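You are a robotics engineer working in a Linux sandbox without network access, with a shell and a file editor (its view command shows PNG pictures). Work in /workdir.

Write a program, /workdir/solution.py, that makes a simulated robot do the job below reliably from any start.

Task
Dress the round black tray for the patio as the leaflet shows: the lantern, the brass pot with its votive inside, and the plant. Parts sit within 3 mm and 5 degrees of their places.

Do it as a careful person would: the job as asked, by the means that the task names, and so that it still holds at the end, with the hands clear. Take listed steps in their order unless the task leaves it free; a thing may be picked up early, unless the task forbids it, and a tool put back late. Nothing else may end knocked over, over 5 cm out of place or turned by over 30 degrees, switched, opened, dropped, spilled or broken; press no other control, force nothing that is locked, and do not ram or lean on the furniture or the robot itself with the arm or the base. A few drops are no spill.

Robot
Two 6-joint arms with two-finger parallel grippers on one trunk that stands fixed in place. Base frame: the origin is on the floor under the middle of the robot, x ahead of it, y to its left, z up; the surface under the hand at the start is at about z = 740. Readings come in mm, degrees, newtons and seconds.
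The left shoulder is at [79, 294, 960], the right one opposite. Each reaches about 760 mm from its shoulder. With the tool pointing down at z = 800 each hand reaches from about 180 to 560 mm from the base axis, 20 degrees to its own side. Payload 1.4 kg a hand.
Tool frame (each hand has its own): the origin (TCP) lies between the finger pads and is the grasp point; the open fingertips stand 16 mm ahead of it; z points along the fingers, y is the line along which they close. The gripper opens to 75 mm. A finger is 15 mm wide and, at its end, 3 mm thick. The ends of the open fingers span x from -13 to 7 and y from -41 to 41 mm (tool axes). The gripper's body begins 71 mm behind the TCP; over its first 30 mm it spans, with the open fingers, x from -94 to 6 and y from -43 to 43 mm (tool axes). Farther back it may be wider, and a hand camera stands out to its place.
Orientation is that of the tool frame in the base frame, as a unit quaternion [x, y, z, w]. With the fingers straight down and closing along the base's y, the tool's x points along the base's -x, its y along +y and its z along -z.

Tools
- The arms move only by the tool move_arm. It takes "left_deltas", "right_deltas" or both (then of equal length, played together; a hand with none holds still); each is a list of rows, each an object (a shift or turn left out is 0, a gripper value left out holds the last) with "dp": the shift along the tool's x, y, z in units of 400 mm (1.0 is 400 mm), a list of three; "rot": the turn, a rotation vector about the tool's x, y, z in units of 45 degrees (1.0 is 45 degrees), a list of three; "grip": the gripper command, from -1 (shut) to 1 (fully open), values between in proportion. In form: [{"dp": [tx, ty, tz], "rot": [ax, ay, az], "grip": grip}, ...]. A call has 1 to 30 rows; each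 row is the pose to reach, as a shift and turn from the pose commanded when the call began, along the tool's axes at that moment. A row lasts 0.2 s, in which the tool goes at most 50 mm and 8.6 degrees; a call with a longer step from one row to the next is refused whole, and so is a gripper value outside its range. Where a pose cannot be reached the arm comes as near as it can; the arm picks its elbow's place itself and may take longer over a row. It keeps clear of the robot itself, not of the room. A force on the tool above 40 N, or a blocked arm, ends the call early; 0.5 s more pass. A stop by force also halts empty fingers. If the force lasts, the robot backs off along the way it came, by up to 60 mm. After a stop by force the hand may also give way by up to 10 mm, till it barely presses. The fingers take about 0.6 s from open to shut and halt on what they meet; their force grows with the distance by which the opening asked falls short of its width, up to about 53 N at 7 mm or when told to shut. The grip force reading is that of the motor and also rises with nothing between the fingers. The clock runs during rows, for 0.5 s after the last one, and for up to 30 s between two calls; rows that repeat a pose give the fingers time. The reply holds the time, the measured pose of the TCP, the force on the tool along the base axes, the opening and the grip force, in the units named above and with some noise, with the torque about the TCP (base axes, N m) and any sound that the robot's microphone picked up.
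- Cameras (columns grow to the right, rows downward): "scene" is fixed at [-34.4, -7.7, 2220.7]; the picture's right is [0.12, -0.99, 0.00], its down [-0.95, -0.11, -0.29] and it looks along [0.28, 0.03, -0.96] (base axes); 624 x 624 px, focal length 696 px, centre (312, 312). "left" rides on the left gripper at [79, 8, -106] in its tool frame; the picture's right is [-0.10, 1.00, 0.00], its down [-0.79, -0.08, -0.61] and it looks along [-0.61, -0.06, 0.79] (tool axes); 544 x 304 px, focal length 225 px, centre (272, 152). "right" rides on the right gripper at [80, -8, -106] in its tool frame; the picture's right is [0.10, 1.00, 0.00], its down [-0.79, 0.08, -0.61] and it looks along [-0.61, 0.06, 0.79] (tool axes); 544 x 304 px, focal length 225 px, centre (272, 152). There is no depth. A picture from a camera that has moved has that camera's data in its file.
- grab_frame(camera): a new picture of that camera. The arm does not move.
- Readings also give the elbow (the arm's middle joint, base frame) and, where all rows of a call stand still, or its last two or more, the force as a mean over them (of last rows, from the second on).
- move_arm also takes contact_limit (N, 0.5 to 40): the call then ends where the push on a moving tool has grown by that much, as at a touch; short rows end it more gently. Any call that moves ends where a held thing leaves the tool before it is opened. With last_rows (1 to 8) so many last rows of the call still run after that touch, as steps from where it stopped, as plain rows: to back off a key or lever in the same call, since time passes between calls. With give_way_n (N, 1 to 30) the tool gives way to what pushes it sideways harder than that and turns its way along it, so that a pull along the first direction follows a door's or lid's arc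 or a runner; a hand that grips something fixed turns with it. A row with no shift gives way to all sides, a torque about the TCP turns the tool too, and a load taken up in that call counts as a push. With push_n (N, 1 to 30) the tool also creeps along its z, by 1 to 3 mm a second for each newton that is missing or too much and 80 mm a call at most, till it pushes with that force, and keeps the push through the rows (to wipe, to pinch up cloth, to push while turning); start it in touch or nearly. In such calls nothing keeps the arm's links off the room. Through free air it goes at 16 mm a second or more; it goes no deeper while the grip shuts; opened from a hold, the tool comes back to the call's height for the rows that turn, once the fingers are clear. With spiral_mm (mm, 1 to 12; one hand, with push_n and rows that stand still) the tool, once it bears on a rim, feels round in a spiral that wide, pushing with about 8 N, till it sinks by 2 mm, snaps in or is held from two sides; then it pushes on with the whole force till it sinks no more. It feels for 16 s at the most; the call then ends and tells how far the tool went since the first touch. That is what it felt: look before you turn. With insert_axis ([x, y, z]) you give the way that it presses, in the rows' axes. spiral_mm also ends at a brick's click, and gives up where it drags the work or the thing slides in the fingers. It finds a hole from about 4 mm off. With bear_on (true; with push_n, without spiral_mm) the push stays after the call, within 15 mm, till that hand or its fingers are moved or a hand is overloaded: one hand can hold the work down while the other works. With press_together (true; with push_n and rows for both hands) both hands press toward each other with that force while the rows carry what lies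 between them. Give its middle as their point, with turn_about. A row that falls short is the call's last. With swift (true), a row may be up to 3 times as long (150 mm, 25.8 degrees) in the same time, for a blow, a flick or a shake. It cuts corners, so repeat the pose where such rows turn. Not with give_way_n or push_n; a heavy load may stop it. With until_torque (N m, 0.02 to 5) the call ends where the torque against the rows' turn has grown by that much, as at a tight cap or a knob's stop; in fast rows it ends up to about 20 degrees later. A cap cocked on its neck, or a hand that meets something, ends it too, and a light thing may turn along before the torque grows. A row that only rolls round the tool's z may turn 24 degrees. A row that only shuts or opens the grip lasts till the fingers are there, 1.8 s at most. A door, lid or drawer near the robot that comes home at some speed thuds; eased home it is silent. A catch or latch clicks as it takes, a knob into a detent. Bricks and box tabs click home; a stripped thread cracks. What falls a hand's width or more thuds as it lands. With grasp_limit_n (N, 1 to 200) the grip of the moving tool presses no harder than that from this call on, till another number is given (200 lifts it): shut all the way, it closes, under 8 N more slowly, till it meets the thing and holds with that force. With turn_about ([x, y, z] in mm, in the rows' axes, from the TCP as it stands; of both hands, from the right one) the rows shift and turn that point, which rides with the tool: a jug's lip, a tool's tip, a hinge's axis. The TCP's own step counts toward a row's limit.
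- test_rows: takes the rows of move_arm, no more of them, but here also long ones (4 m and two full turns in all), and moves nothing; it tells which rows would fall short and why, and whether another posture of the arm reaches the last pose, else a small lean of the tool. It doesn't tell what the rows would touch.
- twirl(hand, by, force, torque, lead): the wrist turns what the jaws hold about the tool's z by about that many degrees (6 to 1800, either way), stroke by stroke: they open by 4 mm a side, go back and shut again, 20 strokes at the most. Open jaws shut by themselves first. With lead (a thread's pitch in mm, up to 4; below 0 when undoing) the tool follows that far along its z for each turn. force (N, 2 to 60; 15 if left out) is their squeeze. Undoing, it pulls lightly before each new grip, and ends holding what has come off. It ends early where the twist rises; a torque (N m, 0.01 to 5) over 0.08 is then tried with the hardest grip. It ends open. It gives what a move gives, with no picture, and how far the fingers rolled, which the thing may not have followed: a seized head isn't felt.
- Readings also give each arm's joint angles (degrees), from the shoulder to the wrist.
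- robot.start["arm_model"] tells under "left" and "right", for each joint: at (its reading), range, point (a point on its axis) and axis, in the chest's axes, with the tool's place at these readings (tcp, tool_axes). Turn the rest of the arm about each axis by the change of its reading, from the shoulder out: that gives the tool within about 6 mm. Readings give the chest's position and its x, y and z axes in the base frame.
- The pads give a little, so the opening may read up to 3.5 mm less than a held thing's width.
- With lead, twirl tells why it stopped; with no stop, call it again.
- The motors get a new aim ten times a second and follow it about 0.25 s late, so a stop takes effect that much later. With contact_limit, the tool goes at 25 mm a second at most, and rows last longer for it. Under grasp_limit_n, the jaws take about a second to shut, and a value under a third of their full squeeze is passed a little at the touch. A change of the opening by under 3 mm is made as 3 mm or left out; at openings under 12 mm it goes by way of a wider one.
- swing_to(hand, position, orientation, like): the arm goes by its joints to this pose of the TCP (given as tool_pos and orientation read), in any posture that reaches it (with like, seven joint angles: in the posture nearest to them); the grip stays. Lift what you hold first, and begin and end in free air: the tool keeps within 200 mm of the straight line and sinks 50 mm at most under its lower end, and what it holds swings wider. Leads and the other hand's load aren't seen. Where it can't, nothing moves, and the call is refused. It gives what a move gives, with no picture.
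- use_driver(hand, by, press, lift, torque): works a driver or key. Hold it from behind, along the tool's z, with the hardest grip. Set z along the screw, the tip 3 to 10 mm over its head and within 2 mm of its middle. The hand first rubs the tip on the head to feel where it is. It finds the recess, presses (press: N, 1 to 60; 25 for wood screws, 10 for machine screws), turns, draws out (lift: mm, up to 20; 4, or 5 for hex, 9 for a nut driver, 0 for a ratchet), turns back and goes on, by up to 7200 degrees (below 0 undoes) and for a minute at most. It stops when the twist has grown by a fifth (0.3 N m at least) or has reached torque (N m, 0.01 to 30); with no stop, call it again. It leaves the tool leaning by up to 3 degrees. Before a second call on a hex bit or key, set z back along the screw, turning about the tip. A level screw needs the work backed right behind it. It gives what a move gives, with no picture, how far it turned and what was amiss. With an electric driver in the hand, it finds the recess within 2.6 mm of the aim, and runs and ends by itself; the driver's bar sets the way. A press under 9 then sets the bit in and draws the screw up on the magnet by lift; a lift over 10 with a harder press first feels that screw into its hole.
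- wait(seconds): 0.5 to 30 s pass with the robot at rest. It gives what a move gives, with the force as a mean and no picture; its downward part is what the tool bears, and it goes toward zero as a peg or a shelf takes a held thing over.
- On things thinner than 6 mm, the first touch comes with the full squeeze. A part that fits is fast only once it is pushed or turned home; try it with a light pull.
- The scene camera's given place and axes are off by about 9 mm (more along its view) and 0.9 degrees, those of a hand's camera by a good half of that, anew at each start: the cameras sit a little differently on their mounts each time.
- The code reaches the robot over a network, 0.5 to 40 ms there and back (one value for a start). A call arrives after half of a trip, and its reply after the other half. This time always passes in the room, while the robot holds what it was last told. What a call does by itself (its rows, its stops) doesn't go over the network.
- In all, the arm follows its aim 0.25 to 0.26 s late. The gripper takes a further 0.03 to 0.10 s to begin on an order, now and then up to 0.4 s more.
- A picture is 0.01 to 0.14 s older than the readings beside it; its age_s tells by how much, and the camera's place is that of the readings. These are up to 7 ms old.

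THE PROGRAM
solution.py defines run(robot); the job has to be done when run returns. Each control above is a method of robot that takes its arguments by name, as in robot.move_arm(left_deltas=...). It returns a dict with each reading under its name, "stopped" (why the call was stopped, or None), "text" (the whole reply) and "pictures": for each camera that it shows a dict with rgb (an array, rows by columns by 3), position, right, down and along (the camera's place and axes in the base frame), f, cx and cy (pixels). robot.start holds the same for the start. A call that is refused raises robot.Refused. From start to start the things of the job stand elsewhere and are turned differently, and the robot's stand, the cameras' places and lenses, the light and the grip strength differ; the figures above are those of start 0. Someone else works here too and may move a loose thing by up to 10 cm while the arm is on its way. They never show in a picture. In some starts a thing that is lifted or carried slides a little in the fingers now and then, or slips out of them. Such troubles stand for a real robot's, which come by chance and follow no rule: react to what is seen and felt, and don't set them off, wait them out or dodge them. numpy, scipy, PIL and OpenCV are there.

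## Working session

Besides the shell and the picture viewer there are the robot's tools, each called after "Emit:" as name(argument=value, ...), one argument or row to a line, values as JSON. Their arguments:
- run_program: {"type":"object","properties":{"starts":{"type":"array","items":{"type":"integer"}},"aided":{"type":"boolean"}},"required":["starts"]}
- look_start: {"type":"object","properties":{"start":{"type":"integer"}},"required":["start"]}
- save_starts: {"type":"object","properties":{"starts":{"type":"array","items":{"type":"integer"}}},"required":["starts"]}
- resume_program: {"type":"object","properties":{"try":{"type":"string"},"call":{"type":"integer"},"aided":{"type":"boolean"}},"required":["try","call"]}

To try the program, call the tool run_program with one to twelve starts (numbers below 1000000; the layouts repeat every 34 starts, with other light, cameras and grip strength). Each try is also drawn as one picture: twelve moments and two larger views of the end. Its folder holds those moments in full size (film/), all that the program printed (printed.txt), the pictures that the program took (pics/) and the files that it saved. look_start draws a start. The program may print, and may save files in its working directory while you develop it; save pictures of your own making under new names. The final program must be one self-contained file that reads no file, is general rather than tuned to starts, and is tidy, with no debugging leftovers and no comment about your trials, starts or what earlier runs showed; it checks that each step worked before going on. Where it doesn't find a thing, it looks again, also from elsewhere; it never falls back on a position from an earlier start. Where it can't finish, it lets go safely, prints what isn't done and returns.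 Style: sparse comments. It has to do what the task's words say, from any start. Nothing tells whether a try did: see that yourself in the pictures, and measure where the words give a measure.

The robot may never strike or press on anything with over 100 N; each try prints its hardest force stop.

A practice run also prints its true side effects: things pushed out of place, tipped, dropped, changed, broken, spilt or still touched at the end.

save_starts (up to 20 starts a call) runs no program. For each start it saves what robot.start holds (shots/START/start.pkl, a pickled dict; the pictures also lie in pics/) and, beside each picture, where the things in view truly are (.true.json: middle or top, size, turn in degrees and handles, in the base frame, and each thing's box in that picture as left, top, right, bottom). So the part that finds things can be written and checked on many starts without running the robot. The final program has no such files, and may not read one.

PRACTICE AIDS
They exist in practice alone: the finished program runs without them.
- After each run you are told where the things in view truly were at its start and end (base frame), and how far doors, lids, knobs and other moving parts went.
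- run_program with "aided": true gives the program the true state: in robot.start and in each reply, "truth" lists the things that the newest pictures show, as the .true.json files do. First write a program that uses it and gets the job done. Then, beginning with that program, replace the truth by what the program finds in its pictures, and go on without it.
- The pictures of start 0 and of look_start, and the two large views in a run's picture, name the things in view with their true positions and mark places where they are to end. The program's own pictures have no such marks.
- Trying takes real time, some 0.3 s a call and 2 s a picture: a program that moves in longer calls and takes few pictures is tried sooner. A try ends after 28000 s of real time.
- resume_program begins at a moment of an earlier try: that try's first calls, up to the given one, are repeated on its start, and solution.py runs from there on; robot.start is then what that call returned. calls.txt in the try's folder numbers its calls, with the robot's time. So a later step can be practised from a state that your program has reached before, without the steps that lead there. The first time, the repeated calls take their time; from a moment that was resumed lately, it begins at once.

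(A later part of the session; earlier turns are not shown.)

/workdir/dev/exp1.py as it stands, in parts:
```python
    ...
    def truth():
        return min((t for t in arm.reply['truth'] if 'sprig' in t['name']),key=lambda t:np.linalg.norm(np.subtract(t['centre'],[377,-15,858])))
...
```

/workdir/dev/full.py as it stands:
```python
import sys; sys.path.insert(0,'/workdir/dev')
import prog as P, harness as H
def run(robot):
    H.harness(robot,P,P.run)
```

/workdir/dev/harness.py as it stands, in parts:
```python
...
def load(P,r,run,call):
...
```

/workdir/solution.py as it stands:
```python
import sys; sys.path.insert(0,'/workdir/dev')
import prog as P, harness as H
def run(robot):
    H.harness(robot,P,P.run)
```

Emit:
run_program(
  starts=[612,613,614,615,616,617,618,619,620,621],
  aided=true,
)

```text
start 612: the program ran to its end; ended at 1099 s after 595 calls; force stops 0; side effects: none; picture: runs/050_start612/film.png
truly, at the start (base frame, mm): round tray middle [345.0, 45.0, 750.0], turned -90.0 degrees; lantern base middle [237.0, 296.0, 754.0], turned -89.0 degrees; battery candle middle [556.0, 370.0, 785.0], turned -37.0 degrees; lattice sleeve middle [396.0, 442.0, 815.0], turned -142.0 degrees; lantern lid middle [202.0, 462.0, 761.0], turned -90.0 degrees; brass pot middle [224.0, -193.0, 771.0], turned 2.0 degrees; scented votive middle [367.0, 277.0, 762.0], turned 28.0 degrees; pot lid middle [239.0, -432.0, 762.0], turned -163.0 degrees; round planter middle [368.0, -211.0, 789.0], turned -20.0 degrees; boxwood sprig middle [595.0, -375.0, 763.0], turned 6.0 degrees; boxwood sprig middle [574.0, -221.0, 762.0], turned 127.0 degrees; boxwood sprig middle [203.0, -292.0, 762.0], turned 39.0 degrees; boxwood sprig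 middle [528.0, -315.0, 763.0], turned -135.0 degrees; sprig block middle [410.0, -360.0, 760.0], turned -90.0 degrees; tray leaflet middle [675.0, 59.0, 873.0], turned -91.0 degrees
truly, at the end (base frame, mm): round tray middle [345.0, 45.0, 750.0], turned -90.0 degrees; lantern base middle [414.0, 94.0, 759.0], turned -69.0 degrees; battery candle middle [415.0, 94.0, 797.0], turned -76.0 degrees; lattice sleeve middle [415.0, 94.0, 827.0], turned 159.0 degrees; lantern lid middle [415.0, 93.0, 916.0], turned 170.0 degrees; brass pot middle [268.0, 82.0, 776.0], turned 29.0 degrees; pot lid middle [268.0, 81.0, 822.0], turned -43.0 degrees; round planter middle [354.0, -40.0, 794.0], turned 0.0 degrees; boxwood sprig middle [379.0, -64.0, 858.0], turned 115.0 degrees; boxwood sprig middle [330.0, -63.0, 858.0], turned 176.0 degrees; boxwood sprig middle [378.0, -15.0, 858.0], turned 143.0 degrees; boxwood sprig middle [331.0, -15.0, 858.0], turned 127.0 degrees; face panel middle [280.0, -620.0, 756.0], turned -90.0 degrees; panel rest middle [280.0, -620.0, 746.0], turned -90.0 degrees; time plate middle [320.0, 695.0, 758.0], turned -90.0 degrees; day plate middle [385.0, 670.0, 758.0], turned -90.0 degrees
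The tray is dressed.

start 613: the program ran to its end; ended at 1231 s after 687 calls; force stops 0; side effects: none; picture: runs/050_start613/film.png
truly, at the start (base frame, mm): round tray middle [443.0, 54.0, 750.0], turned -91.0 degrees; lantern base middle [298.0, 307.0, 754.0], turned -91.0 degrees; battery candle middle [500.0, 277.0, 785.0], turned 44.0 degrees; lattice sleeve middle [545.0, 404.0, 815.0], turned -59.0 degrees; lantern lid middle [286.0, 465.0, 761.0], turned -88.0 degrees; brass pot middle [299.0, -192.0, 771.0], turned 88.0 degrees; scented votive middle [427.0, 396.0, 762.0], turned -7.0 degrees; pot lid middle [300.0, -413.0, 762.0], turned 165.0 degrees; round planter middle [691.0, -277.0, 789.0], turned 142.0 degrees; boxwood sprig middle [446.0, -246.0, 762.0], turned 108.0 degrees; boxwood sprig middle [536.0, -154.0, 762.0], turned -86.0 degrees; boxwood sprig middle [430.0, -465.0, 762.0], turned 116.0 degrees; boxwood sprig middle [656.0, -466.0, 762.0], turned -140.0 degrees; face panel middle [330.0, -620.0, 756.0], turned -90.0 degrees; panel rest middle [330.0, -620.0, 746.0], turned -90.0 degrees; sprig block middle [460.0, -360.0, 760.0], turned -90.0 degrees
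truly, at the end (base frame, mm): round tray middle [443.0, 54.0, 750.0], turned -91.0 degrees; lantern base middle [512.0, 102.0, 759.0], turned -131.0 degrees; battery candle middle [512.0, 102.0, 797.0], turned 27.0 degrees; lattice sleeve middle [513.0, 102.0, 827.0], turned -87.0 degrees; lantern lid middle [513.0, 102.0, 916.0], turned -157.0 degrees; brass pot middle [366.0, 90.0, 776.0], turned 106.0 degrees; pot lid middle [365.0, 90.0, 822.0], turned -125.0 degrees; round planter middle [451.0, -31.0, 794.0], turned 180.0 degrees; boxwood sprig middle [476.0, -6.0, 858.0], turned 114.0 degrees; boxwood sprig middle [475.0, -55.0, 858.0], turned 176.0 degrees; boxwood sprig middle [426.0, -54.0, 858.0], turned -177.0 degrees; boxwood sprig middle [427.0, -5.0, 858.0], turned 126.0 degrees; face panel middle [330.0, -620.0, 756.0], turned -90.0 degrees; panel rest middle [330.0, -620.0, 746.0], turned -90.0 degrees; time plate middle [370.0, 695.0, 758.0], turned -90.0 degrees; day plate middle [435.0, 670.0, 758.0], turned -90.0 degrees
The tray is dressed.

start 614: the program ran to its end; ended at 1152 s after 633 calls; force stops 0; side effects: none; picture: runs/050_start614/film.png
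truly, at the start (base frame, mm): round tray middle [338.0, -26.0, 750.0], turned 0.0 degrees; lantern base middle [239.0, 254.0, 754.0], turned -97.0 degrees; battery candle middle [402.0, 330.0, 785.0], turned -40.0 degrees; lattice sleeve middle [569.0, 349.0, 815.0], turned -143.0 degrees; lantern lid middle [283.0, 460.0, 761.0], turned -152.0 degrees; brass pot middle [244.0, -311.0, 771.0], turned 26.0 degrees; scented votive middle [376.0, 192.0, 762.0], turned 18.0 degrees; pot lid middle [209.0, -465.0, 762.0], turned -172.0 degrees; round planter middle [405.0, -260.0, 789.0], turned -90.0 degrees; boxwood sprig middle [568.0, -281.0, 762.0], turned 34.0 degrees; boxwood sprig middle [532.0, -402.0, 762.0], turned -136.0 degrees; boxwood sprig middle [334.0, -510.0, 763.0], turned 1.0 degrees; boxwood sprig middle [529.0, -506.0, 762.0], turned -91.0 degrees; face panel middle [280.0, -670.0, 756.0], turned -90.0 degrees; panel rest middle [280.0, -670.0, 746.0], turned -90.0 degrees; sprig block middle [410.0, -410.0, 760.0], turned -90.0 degrees
truly, at the end (base frame, mm): round tray middle [338.0, -26.0, 750.0], turned 0.0 degrees; lantern base middle [407.0, 23.0, 759.0], turned -76.0 degrees; lattice sleeve middle [408.0, 22.0, 827.0], turned 170.0 degrees; lantern lid middle [407.0, 22.0, 916.0], turned 128.0 degrees; brass pot middle [261.0, 9.0, 776.0], turned 61.0 degrees; pot lid middle [261.0, 9.0, 822.0], turned -42.0 degrees; round planter middle [345.0, -111.0, 794.0], turned -90.0 degrees; boxwood sprig middle [371.0, -134.0, 858.0], turned 177.0 degrees; boxwood sprig middle [321.0, -135.0, 858.0], turned 144.0 degrees; boxwood sprig middle [370.0, -87.0, 858.0], turned 150.0 degrees; boxwood sprig middle [322.0, -85.0, 858.0], turned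 107.0 degrees; face panel middle [280.0, -670.0, 756.0], turned -90.0 degrees; panel rest middle [280.0, -670.0, 746.0], turned -90.0 degrees; time plate middle [320.0, 645.0, 758.0], turned -90.0 degrees; day plate middle [385.0, 620.0, 758.0], turned -90.0 degrees; sprig block middle [410.0, -410.0, 760.0], turned -90.0 degrees
The tray is dressed.

start 615: the program ran to its end; ended at 1226 s after 682 calls; force stops 0; side effects: none; picture: runs/050_start615/film.png
truly, at the start (base frame, mm): round tray middle [431.0, 102.0, 750.0], turned -91.0 degrees; lantern base middle [423.0, 347.0, 754.0], turned -91.0 degrees; battery candle middle [538.0, 384.0, 785.0], turned -35.0 degrees; lattice sleeve middle [488.0, 506.0, 815.0], turned -89.0 degrees; lantern lid middle [315.0, 521.0, 761.0], turned -94.0 degrees; brass pot middle [326.0, -154.0, 771.0], turned -113.0 degrees; scented votive middle [649.0, 435.0, 762.0], turned 28.0 degrees; pot lid middle [312.0, -298.0, 762.0], turned -82.0 degrees; round planter middle [493.0, -151.0, 789.0], turned 109.0 degrees; boxwood sprig middle [773.0, -304.0, 763.0], turned 23.0 degrees; boxwood sprig middle [671.0, -107.0, 765.0], turned 164.0 degrees; boxwood sprig middle [468.0, -412.0, 762.0], turned -97.0 degrees; boxwood sprig middle [326.0, -405.0, 762.0], turned -15.0 degrees; face panel middle [380.0, -570.0, 756.0], turned -90.0 degrees; panel rest middle [380.0, -570.0, 746.0], turned -90.0 degrees; letterbox hatch middle [520.0, -570.0, 753.0], turned -90.0 degrees
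truly, at the end (base frame, mm): round tray middle [432.0, 102.0, 750.0], turned -91.0 degrees; lantern base middle [501.0, 150.0, 759.0], turned -121.0 degrees; battery candle middle [500.0, 151.0, 797.0], turned -70.0 degrees; lattice sleeve middle [500.0, 150.0, 827.0], turned -134.0 degrees; lantern lid middle [500.0, 150.0, 916.0], turned -154.0 degrees; brass pot middle [354.0, 140.0, 776.0], turned -79.0 degrees; pot lid middle [355.0, 139.0, 822.0], turned -42.0 degrees; round planter middle [439.0, 16.0, 794.0], turned 90.0 degrees; boxwood sprig middle [416.0, -8.0, 858.0], turned -36.0 degrees; boxwood sprig middle [415.0, 41.0, 858.0], turned 155.0 degrees; boxwood sprig middle [464.0, -8.0, 858.0], turned 144.0 degrees; boxwood sprig middle [464.0, 41.0, 858.0], turned 105.0 degrees; face panel middle [380.0, -570.0, 756.0], turned -90.0 degrees; panel rest middle [380.0, -570.0, 746.0], turned -90.0 degrees
The tray is dressed.

start 616: the program ran to its end; ended at 1147 s after 648 calls; force stops 0; side effects: none; picture: runs/050_start616/film.png
truly, at the start (base frame, mm): round tray middle [474.0, -41.0, 750.0], turned -95.0 degrees; lantern base middle [351.0, 216.0, 754.0], turned 90.0 degrees; battery candle middle [460.0, 206.0, 785.0], turned 110.0 degrees; lattice sleeve middle [662.0, 261.0, 815.0], turned -117.0 degrees; lantern lid middle [365.0, 397.0, 761.0], turned -104.0 degrees; brass pot middle [301.0, -309.0, 771.0], turned -88.0 degrees; scented votive middle [491.0, 280.0, 762.0], turned 133.0 degrees; pot lid middle [332.0, -474.0, 762.0], turned 18.0 degrees; round planter middle [490.0, -305.0, 789.0], turned -87.0 degrees; boxwood sprig middle [515.0, -485.0, 803.0], turned -47.0 degrees; boxwood sprig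 middle [632.0, -304.0, 762.0], turned -153.0 degrees; boxwood sprig middle [690.0, -458.0, 763.0], turned 174.0 degrees; boxwood sprig middle [628.0, -519.0, 763.0], turned -17.0 degrees; sprig block middle [507.0, -465.0, 760.0], turned -86.0 degrees; face panel middle [380.0, -720.0, 756.0], turned -90.0 degrees; panel rest middle [380.0, -720.0, 746.0], turned -90.0 degrees
truly, at the end (base frame, mm): round tray middle [474.0, -41.0, 750.0], turned -95.0 degrees; lantern base middle [543.0, 7.0, 759.0], turned 80.0 degrees; lattice sleeve middle [543.0, 7.0, 827.0], turned -129.0 degrees; lantern lid middle [544.0, 6.0, 916.0], turned -144.0 degrees; brass pot middle [397.0, -5.0, 776.0], turned -36.0 degrees; pot lid middle [397.0, -6.0, 822.0], turned 88.0 degrees; round planter middle [481.0, -126.0, 794.0], turned -90.0 degrees; boxwood sprig middle [506.0, -150.0, 858.0], turned 71.0 degrees; boxwood sprig middle [506.0, -101.0, 858.0], turned 110.0 degrees; boxwood sprig middle [456.0, -150.0, 858.0], turned -157.0 degrees; boxwood sprig middle [457.0, -101.0, 858.0], turned -16.0 degrees; time plate middle [420.0, 595.0, 758.0], turned -90.0 degrees; face panel middle [380.0, -720.0, 756.0], turned -90.0 degrees; panel rest middle [380.0, -720.0, 746.0], turned -90.0 degrees; day plate middle [485.0, 570.0, 758.0], turned -90.0 degrees
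The tray is dressed.

start 617: the program ran to its end; ended at 1265 s after 698 calls; force stops 0; side effects: none; picture: runs/050_start617/film.png
truly, at the start (base frame, mm): round tray middle [433.0, 90.0, 750.0], turned -90.0 degrees; lantern base middle [356.0, 339.0, 754.0], turned -94.0 degrees; battery candle middle [496.0, 315.0, 785.0], turned -86.0 degrees; lattice sleeve middle [577.0, 528.0, 815.0], turned 129.0 degrees; lantern lid middle [351.0, 501.0, 761.0], turned -75.0 degrees; brass pot middle [367.0, -156.0, 771.0], turned 106.0 degrees; scented votive middle [565.0, 300.0, 762.0], turned 104.0 degrees; pot lid middle [349.0, -294.0, 762.0], turned -90.0 degrees; round planter middle [505.0, -160.0, 789.0], turned -90.0 degrees; boxwood sprig middle [743.0, -167.0, 762.0], turned 40.0 degrees; boxwood sprig middle [664.0, -319.0, 762.0], turned -68.0 degrees; boxwood sprig middle [361.0, -408.0, 762.0], turned 43.0 degrees; boxwood sprig middle [612.0, -155.0, 762.0], turned 4.0 degrees; sprig block middle [510.0, -310.0, 760.0], turned -90.0 degrees
truly, at the end (base frame, mm): round tray middle [433.0, 90.0, 750.0], turned -90.0 degrees; lantern base middle [502.0, 139.0, 759.0], turned -105.0 degrees; lattice sleeve middle [502.0, 138.0, 827.0], turned 92.0 degrees; lantern lid middle [503.0, 139.0, 916.0], turned -120.0 degrees; brass pot middle [356.0, 126.0, 776.0], turned 144.0 degrees; pot lid middle [355.0, 125.0, 822.0], turned -39.0 degrees; round planter middle [441.0, 4.0, 794.0], turned -90.0 degrees; boxwood sprig middle [417.0, -21.0, 858.0], turned 46.0 degrees; boxwood sprig middle [418.0, 30.0, 858.0], turned 126.0 degrees; boxwood sprig middle [466.0, -20.0, 858.0], turned 138.0 degrees; boxwood sprig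 middle [464.0, 26.0, 858.0], turned 110.0 degrees; face panel middle [380.0, -570.0, 756.0], turned -90.0 degrees; panel rest middle [380.0, -570.0, 746.0], turned -90.0 degrees
The tray is dressed.

start 618: the program ran to its end; ended at 1155 s after 642 calls; force stops 0; side effects: none; picture: runs/050_start618/film.png
truly, at the start (base frame, mm): round tray middle [351.0, 7.0, 750.0], turned -88.0 degrees; lantern base middle [275.0, 256.0, 754.0], turned -92.0 degrees; battery candle middle [359.0, 456.0, 785.0], turned -98.0 degrees; lattice sleeve middle [425.0, 356.0, 815.0], turned -91.0 degrees; brass pot middle [215.0, -257.0, 771.0], turned -107.0 degrees; scented votive middle [541.0, 225.0, 762.0], turned -168.0 degrees; pot lid middle [253.0, -406.0, 762.0], turned -93.0 degrees; round planter middle [416.0, -257.0, 789.0], turned -30.0 degrees; boxwood sprig middle [300.0, -510.0, 762.0], turned 46.0 degrees; boxwood sprig middle [518.0, -344.0, 763.0], turned 51.0 degrees; boxwood sprig middle [230.0, -521.0, 762.0], turned -149.0 degrees; boxwood sprig middle [570.0, -478.0, 762.0], turned 104.0 degrees; sprig block middle [410.0, -410.0, 760.0], turned -90.0 degrees; tray leaflet middle [641.0, -143.0, 873.0], turned -93.0 degrees; letterbox hatch middle [420.0, -670.0, 753.0], turned -90.0 degrees; face panel middle [272.0, -687.0, 756.0], turned -91.0 degrees
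truly, at the end (base frame, mm): round tray middle [351.0, 7.0, 750.0], turned -88.0 degrees; lantern base middle [421.0, 55.0, 759.0], turned -92.0 degrees; lattice sleeve middle [420.0, 54.0, 827.0], turned -137.0 degrees; lantern lid middle [421.0, 56.0, 916.0], turned 91.0 degrees; brass pot middle [276.0, 42.0, 776.0], turned -93.0 degrees; pot lid middle [274.0, 42.0, 822.0], turned 17.0 degrees; round planter middle [360.0, -78.0, 794.0], turned 0.0 degrees; boxwood sprig middle [385.0, -102.0, 858.0], turned 137.0 degrees; boxwood sprig middle [334.0, -101.0, 858.0], turned 24.0 degrees; boxwood sprig middle [336.0, -53.0, 858.0], turned 95.0 degrees; boxwood sprig middle [385.0, -53.0, 858.0], turned 155.0 degrees; face panel middle [272.0, -687.0, 756.0], turned -91.0 degrees; time plate middle [320.0, 645.0, 758.0], turned -90.0 degrees; panel rest middle [272.0, -687.0, 746.0], turned -91.0 degrees; day plate middle [385.0, 620.0, 758.0], turned -90.0 degrees; sprig block middle [410.0, -410.0, 760.0], turned -90.0 degrees
The tray is dressed.

start 619: the program ran to its end; ended at 1613 s after 892 calls; force stops 0; side effects: none; picture: runs/050_start619/film.png
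truly, at the start (base frame, mm): round tray middle [406.0, 144.0, 750.0], turned -90.0 degrees; lantern base middle [303.0, 437.0, 754.0], turned -77.0 degrees; battery candle middle [463.0, 392.0, 785.0], turned -22.0 degrees; lattice sleeve middle [458.0, 547.0, 815.0], turned -96.0 degrees; lantern lid middle [311.0, 607.0, 761.0], turned 74.0 degrees; brass pot middle [284.0, -117.0, 771.0], turned -107.0 degrees; scented votive middle [661.0, 447.0, 762.0], turned -113.0 degrees; pot lid middle [295.0, -260.0, 762.0], turned -90.0 degrees; round planter middle [446.0, -103.0, 789.0], turned -84.0 degrees; boxwood sprig middle [642.0, -126.0, 762.0], turned -122.0 degrees; boxwood sprig middle [590.0, -331.0, 762.0], turned 170.0 degrees; boxwood sprig middle [318.0, -370.0, 762.0], turned 126.0 degrees; boxwood sprig middle [610.0, -240.0, 762.0], turned -130.0 degrees; face panel middle [330.0, -520.0, 756.0], turned -90.0 degrees; panel rest middle [330.0, -520.0, 746.0], turned -90.0 degrees; sprig block middle [460.0, -260.0, 760.0], turned -90.0 degrees
truly, at the end (base frame, mm): round tray middle [406.0, 144.0, 750.0], turned -90.0 degrees; lantern base middle [476.0, 193.0, 759.0], turned -126.0 degrees; lattice sleeve middle [476.0, 194.0, 827.0], turned -143.0 degrees; lantern lid middle [475.0, 193.0, 916.0], turned 4.0 degrees; brass pot middle [329.0, 180.0, 776.0], turned -67.0 degrees; pot lid middle [329.0, 180.0, 822.0], turned -19.0 degrees; round planter middle [414.0, 60.0, 794.0], turned -89.0 degrees; boxwood sprig middle [391.0, 37.0, 858.0], turned 155.0 degrees; boxwood sprig middle [439.0, 36.0, 858.0], turned -166.0 degrees; boxwood sprig middle [439.0, 82.0, 858.0], turned 140.0 degrees; boxwood sprig middle [391.0, 85.0, 858.0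], turned 125.0 degrees; face panel middle [330.0, -520.0, 756.0], turned -90.0 degrees; panel rest middle [330.0, -520.0, 746.0], turned -90.0 degrees; letterbox hatch middle [470.0, -520.0, 753.0], turned -90.0 degrees
The tray is dressed.

start 620: the program ran to its end; ended at 1199 s after 641 calls; force stops 0; side effects: none; picture: runs/050_start620/film.png
truly, at the start (base frame, mm): round tray middle [347.0, 86.0, 750.0], turned -93.0 degrees; lantern base middle [265.0, 357.0, 754.0], turned 155.0 degrees; battery candle middle [426.0, 308.0, 785.0], turned 10.0 degrees; lattice sleeve middle [447.0, 461.0, 815.0], turned -6.0 degrees; lantern lid middle [272.0, 527.0, 761.0], turned 6.0 degrees; brass pot middle [230.0, -182.0, 771.0], turned 148.0 degrees; scented votive middle [553.0, 561.0, 762.0], turned 84.0 degrees; pot lid middle [254.0, -366.0, 762.0], turned -3.0 degrees; round planter middle [405.0, -160.0, 789.0], turned -90.0 degrees; boxwood sprig middle [536.0, -118.0, 763.0], turned 27.0 degrees; boxwood sprig middle [534.0, -339.0, 762.0], turned -142.0 degrees; boxwood sprig middle [565.0, -233.0, 763.0], turned -107.0 degrees; boxwood sprig middle [390.0, -443.0, 763.0], turned -82.0 degrees; sprig block middle [404.0, -342.0, 760.0], turned -92.0 degrees; face panel middle [280.0, -570.0, 756.0], turned -90.0 degrees; panel rest middle [280.0, -570.0, 746.0], turned -90.0 degrees
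truly, at the end (base frame, mm): round tray middle [347.0, 86.0, 750.0], turned -93.0 degrees; lantern base middle [417.0, 133.0, 759.0], turned 115.0 degrees; lattice sleeve middle [417.0, 134.0, 827.0], turned -51.0 degrees; lantern lid middle [417.0, 133.0, 916.0], turned -64.0 degrees; brass pot middle [271.0, 122.0, 776.0], turned -177.0 degrees; pot lid middle [270.0, 122.0, 822.0], turned 107.0 degrees; round planter middle [354.0, 0.0, 794.0], turned -90.0 degrees; boxwood sprig middle [380.0, 25.0, 858.0], turned 89.0 degrees; boxwood sprig middle [330.0, 25.0, 858.0], turned 91.0 degrees; boxwood sprig middle [381.0, -24.0, 858.0], turned 26.0 degrees; boxwood sprig middle [331.0, -24.0, 858.0], turned 31.0 degrees; face panel middle [280.0, -570.0, 756.0], turned -90.0 degrees; panel rest middle [280.0, -570.0, 746.0], turned -90.0 degrees; time plate middle [320.0, 745.0, 758.0], turned -90.0 degrees; letterbox hatch middle [420.0, -570.0, 753.0], turned -90.0 degrees; day plate middle [385.0, 720.0, 758.0], turned -90.0 degrees
The tray is dressed.

start 621: the program ran to its end; ended at 1232 s after 687 calls; force stops 0; side effects: none; picture: runs/050_start621/film.png
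truly, at the start (base frame, mm): round tray middle [418.0, 31.0, 750.0], turned -90.0 degrees; lantern base middle [364.0, 282.0, 754.0], turned -86.0 degrees; battery candle middle [469.0, 245.0, 785.0], turned 8.0 degrees; lattice sleeve middle [668.0, 427.0, 815.0], turned -120.0 degrees; lantern lid middle [399.0, 444.0, 761.0], turned -83.0 degrees; brass pot middle [370.0, -222.0, 771.0], turned -90.0 degrees; scented votive middle [551.0, 299.0, 762.0], turned 11.0 degrees; pot lid middle [306.0, -354.0, 762.0], turned -93.0 degrees; round planter middle [501.0, -223.0, 789.0], turned -94.0 degrees; boxwood sprig middle [512.0, -451.0, 762.0], turned 78.0 degrees; boxwood sprig middle [352.0, -455.0, 762.0], turned 113.0 degrees; boxwood sprig middle [733.0, -309.0, 762.0], turned 13.0 degrees; boxwood sprig middle [648.0, -251.0, 762.0], turned -107.0 degrees; face panel middle [380.0, -620.0, 756.0], turned -90.0 degrees; panel rest middle [380.0, -620.0, 746.0], turned -90.0 degrees; sprig block middle [510.0, -360.0, 760.0], turned -90.0 degrees
truly, at the end (base frame, mm): round tray middle [418.0, 31.0, 750.0], turned -90.0 degrees; lantern base middle [487.0, 80.0, 759.0], turned -106.0 degrees; battery candle middle [487.0, 80.0, 797.0], turned -11.0 degrees; lattice sleeve middle [488.0, 80.0, 827.0], turned -118.0 degrees; lantern lid middle [488.0, 80.0, 916.0], turned -133.0 degrees; brass pot middle [340.0, 67.0, 776.0], turned -54.0 degrees; pot lid middle [339.0, 68.0, 822.0], turned -35.0 degrees; round planter middle [426.0, -54.0, 794.0], turned -90.0 degrees; boxwood sprig middle [402.0, -29.0, 858.0], turned 93.0 degrees; boxwood sprig middle [451.0, -29.0, 858.0], turned 119.0 degrees; boxwood sprig middle [402.0, -77.0, 858.0], turned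 96.0 degrees; boxwood sprig middle [452.0, -76.0, 858.0], turned 180.0 degrees; face panel middle [380.0, -620.0, 756.0], turned -90.0 degrees; panel rest middle [380.0, -620.0, 746.0], turned -90.0 degrees; time plate middle [420.0, 695.0, 758.0], turned -90.0 degrees
The tray is dressed.
```

```bash
cd /workdir && cat > t178.py <<'EOF'
# per-run verdict from the last truths seen, and troubles
import sys,pickle,glob,re,numpy as np,collections
PLAN={'round planter':(7.7,-84.7)}
PLAN.update({k:(-76.7,35.8) for k in('brass pot','scented votive','pot lid')});PLAN.update({k:(69.9,48.3) for k in('lantern base','battery candle','lattice sleeve','lantern lid')})
allp=[];alls=[]
for pat in sys.argv[1:]:
  for d in sorted(glob.glob(f'runs/{pat}*')):
    log=pickle.load(open(d+'/truth.pkl','rb'));txt=open(d+'/log.txt').read();last={};sp=[]
    for n,k,r in log:
        for x in r['truth'] or []:
            last[x['name']]=x
            if 'boxwood' in x['name'] and x['centre'][2]==858: sp=[s for s in sp if np.linalg.norm(np.subtract(s['centre'],x['centre']))>15]+[x]
    t=np.array(last['round tray']['centre'][:2]);pl=np.array(last['round planter']['centre'][:2])
    off={n:np.linalg.norm(last[n]['centre'][:2]-t-p) for n,p in PLAN.items()};w=max(off,key=off.get)
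    so=[(round(float(np.linalg.norm(abs(s['centre'][:2]-pl)-24.5)),1),round(float(np.linalg.norm(abs(s['centre'][:2]-t-PLAN['round planter'])-24.5)),1),s['tilt']) for s in sp]
    allp+=list(off.values());alls+=so
    tr=collections.Counter(re.findall(r"TROUBLE.*?Trouble\('(.*?)'|(UNSTACK.*)|(CUT \w+)",txt))
    print(d[5:],len(log),f'worst {w} {off[w]:.1f} tilt',max(last[n]['tilt'] for n in PLAN),'sprigs',' '.join('%.1f/%.1f/%d'%s for s in so),'|',', '.join(f"{''.join(k)}x{v}" for k,v in tr.items())[:260])
a=np.array(alls);print('parts rms %.2f max %.1f; sprigs vs planter rms %.2f max %.1f, vs tray rms %.2f max %.1f; tilts'%(np.sqrt(np.mean(np.square(allp))),max(allp),np.sqrt((a[:,0]**2).mean()),a[:,0].max(),np.sqrt((a[:,1]**2).mean()),a[:,1].max()),np.bincount(a[:,2].astype(int)))
EOF
python t178.py 050; python t178.py 049 | tail -11; python t178.py 043 | tail -1; grep -c "room to open" runs/050*/log.txt | tr '\n' ' '
```

```text
050_start612 596 worst round planter 1.3 tilt 0 sprigs 0.7/1.8/0 1.6/2.2/2 0.7/0.8/0 1.6/2.8/1 | 
050_start613 688 worst pot lid 1.3 tilt 0 sprigs 0.7/0.8/0 0.7/0.3/0 1.6/1.2/1 1.6/1.4/2 | the planter is not in its placex1
050_start614 634 worst lantern base 1.1 tilt 0 sprigs 2.1/1.4/2 0.7/0.3/0 0.7/0.8/0 2.1/1.4/2 | 
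050_start615 683 worst brass pot 2.6 tilt 0 sprigs 1.6/1.1/1 0.7/0.8/0 0.7/0.8/0 0.7/0.8/0 | the pot is not in its placex1
050_start616 649 worst lantern lid 1.3 tilt 0 sprigs 0.7/0.3/0 0.7/0.3/0 0.7/1.2/1 0.7/0.3/0 | 
050_start617 699 worst pot lid 1.5 tilt 0 sprigs 0.7/2.0/1 2.1/1.8/1 0.7/1.1/0 2.9/4.0/4 | the planter is not in its placex1, the lantern base is not where it wasx1
050_start618 643 worst scented votive 2.5 tilt 0 sprigs 0.7/1.8/0 2.1/1.2/2 0.7/1.8/0 0.7/1.8/0 | 
050_start619 893 worst lattice sleeve 1.7 tilt 0 sprigs 2.1/2.8/1 0.7/1.4/0 2.5/2.0/3 1.6/2.2/2 | the votive cannot be brought to its placex1, the fingers are not around the votivex1, the pot lid is not in its placex1, UNSTACK potx1, CUT rightx1
050_start620 642 worst round planter 1.5 tilt 0 sprigs 1.6/1.1/0 0.7/0.8/0 2.5/2.0/3 1.6/1.1/1 | the lantern base is not in its placex1, no sprig is within reachx1
050_start621 688 worst pot lid 2.6 tilt 0 sprigs 0.7/0.8/0 0.7/0.8/0 1.6/1.4/1 2.9/2.8/3 | the planter is not in its placex1, the candle is not where it wasx1, the sleeve is not where it wasx1
parts rms 1.12 max 2.6; sprigs vs planter rms 1.46 max 2.9, vs tray rms 1.60 max 4.0; tilts [21  9  6  3  1]
049_start442 647 worst lantern lid 1.1 tilt 0 sprigs 0.7/0.8/1 2.5/2.2/3 0.7/0.8/0 0.7/0.3/0 | the planter is not in its placex1, the pot is not where it wasx1
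049_start445 683 worst round planter 1.3 tilt 0 sprigs 1.6/0.8/0 0.7/1.1/0 2.1/1.8/2 0.7/1.1/0 | the votive cannot be brought to its placex1
049_start448 622 worst round planter 2.1 tilt 0 sprigs 1.6/3.7/0 2.9/5.0/2 2.5/4.0/2 1.6/3.7/0 | 
049_start452 654 worst brass pot 1.9 tilt 0 sprigs 0.7/2.0/0 0.7/2.0/0 0.7/2.0/0 2.9/4.7/3 | 
049_start453 753 worst brass pot 1.8 tilt 0 sprigs 1.6/0.3/1 0.7/1.4/1 0.7/2.2/0 0.7/1.4/0 | the lantern base is not in its placex1, UNSTACK potx1, the pot is not in its placex1
049_start454 716 worst lantern lid 1.9 tilt 0 sprigs 2.1/1.4/2 0.7/1.4/0 0.7/1.4/0 | the lantern base is not in its placex1, the pot lid is not in its placex1, the sprig is not where it wasx1, no sprig is within reachx8
049_start456 792 worst round planter 1.5 tilt 0 sprigs 0.7/1.8/0 0.7/0.8/0 0.7/1.8/0 0.7/1.8/0 | UNSTACK candlex1
parts rms 1.17 max 2.6; sprigs vs planter rms 61.41 max 278.4, vs tray rms 61.31 max 277.6; tilts [23  3  8  5  0  0  0  0  0  0  0  0  0  0  0  0  0  0  0  0  0  0  0  0
  0  0  0  0  0  0  0  0  0  0  0  0  0  0  0  0  0  0  0  0  0  0  0  0
  0  0  0  0  0  0  0  0  0  0  0  0  0  0  0  0  0  0  0  0  0  0  0  0
  0  0  0  0  0  0  0  0  0  0  0  0  0  0  0  0  0  0  2]
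parts rms 1.12 max 2.5; sprigs vs planter rms 1.71 max 3.5, vs tray rms 1.74 max 3.6; tilts [20  5 10  4  1]
runs/050_start612/log.txt:1 runs/050_start613/log.txt:1 runs/050_start614/log.txt:1 runs/050_start615/log.txt:1 runs/050_start616/log.txt:1 runs/050_start617/log.txt:1 runs/050_start618/log.txt:1 runs/050_start619/log.txt:2 runs/050_start620/log.txt:1 runs/050_start621/log.txt:1 
```

```bash
cd /workdir && cp -r src tmp/src_050 && python build.py final && wc solution.py && cp solution.py tmp/solution_051.py && cat t150b.py | head -60
```

```text
  2406  15816 124540 solution.py
import numpy as np
D={
452:dict(tray=(464,-11),base=(533,39),candle=(533,38),sleeve=(534,38),llid=(534,38),pot=(388,24),plid=(387,24),planter=(473,-95,-89),s=[(450,-118),(450,-69),(497,-70),(498,-119)]),
453:dict(tray=(359,-62),base=(429,-13),sleeve=(428,-13),llid=(429,-14),pot=(281,-25),plid=(281,-26),planter=(367,-146,-90),s=[(389,-124),(343,-169),(390,-171),(343,-122)]),
454:dict(tray=(439,154),base=(508,202),sleeve=(509,202),llid=(509,202),pot=(361,190),plid=(361,191),planter=(446,70,-90),s=[(423,92),(471,45),(471,95),(423,45)]),
455:dict(tray=(389,90),base=(458,140),sleeve=(458,139),llid=(458,139),pot=(312,127),plid=(312,126),planter=(397,6,-90),s=[(373,-21),(373,30),(420,-18),(422,31)]),
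456:dict(tray=(414,1),base=(484,50),candle=(484,49),sleeve=(484,50),llid=(483,49),pot=(338,35),plid=(337,36),planter=(423,-83,-89),s=[(449,-57),(450,-105),(400,-57)]),
457:dict(tray=(367,38),base=(438,86),sleeve=(438,87),llid=(437,86),pot=(290,75),plid=(290,74),planter=(374,-46,-90),s=[(398,-70),(349,-21),(399,-23),(350,-69)]),
458:dict(tray=(445,45),base=(515,94),sleeve=(516,94),llid=(515,94),pot=(368,81),plid=(369,82),planter=(454,-38,-90),s=[(476,-62),(479,-14),(430,-63),(430,-16)]),
459:dict(tray=(362,92),base=(432,141),sleeve=(432,141),llid=(432,141),pot=(285,129),plid=(285,128),planter=(369,7,-90),s=[(391,-16),(345,32),(345,-17),(394,31)]),
460:dict(tray=(434,48),base=(503,97),sleeve=(503,96),llid=(503,97),pot=(358,83),plid=(358,83),planter=(442,-38,0),s=[(468,-63),(419,-62),(466,-13),(417,-14)]),
461:dict(tray=(376,137),base=(446,184),sleeve=(446,186),llid=(446,186),pot=(299,174),plid=(300,175),planter=(382,53,-91),s=[(407,78),(358,29),(358,78),(408,29)]),
}
P=dict(planter=(7.7,-84.7),pot=(-76.7,35.8),plid=(-76.7,35.8),base=(69.9,48.3),candle=(69.9,48.3),sleeve=(69.9,48.3),llid=(69.9,48.3))
for n,d in D.items():
    t=np.array(d['tray'],float)
    out=[f"{k} {np.linalg.norm(np.array(d[k][:2])-t-P[k]):.1f}" for k in P if k in d]
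    c=np.array(d['planter'][:2],float); a=np.radians((d['planter'][2]+45)%90-45)
    R=np.array([[np.cos(a),-np.sin(a)],[np.sin(a),np.cos(a)]])
    H=np.array([(x,y) for x in(-24.5,24.5) for y in(-24.5,24.5)])
    own=[np.linalg.norm(c+H@R.T-s,axis=1).min() for s in d['s']]
    ab=[np.linalg.norm(t+P['planter']+H-s,axis=1).min() for s in d['s']]
    print(n,*out,'| sprigs vs planter',np.round(own,1),'vs tray',np.round(ab,1))
```

```bash
cd /workdir && grep -n "dbg\|open(\|pickle\|truth" solution.py | head; python -c "import ast;ast.parse(open('solution.py').read())"
```

```text
(no output)
```

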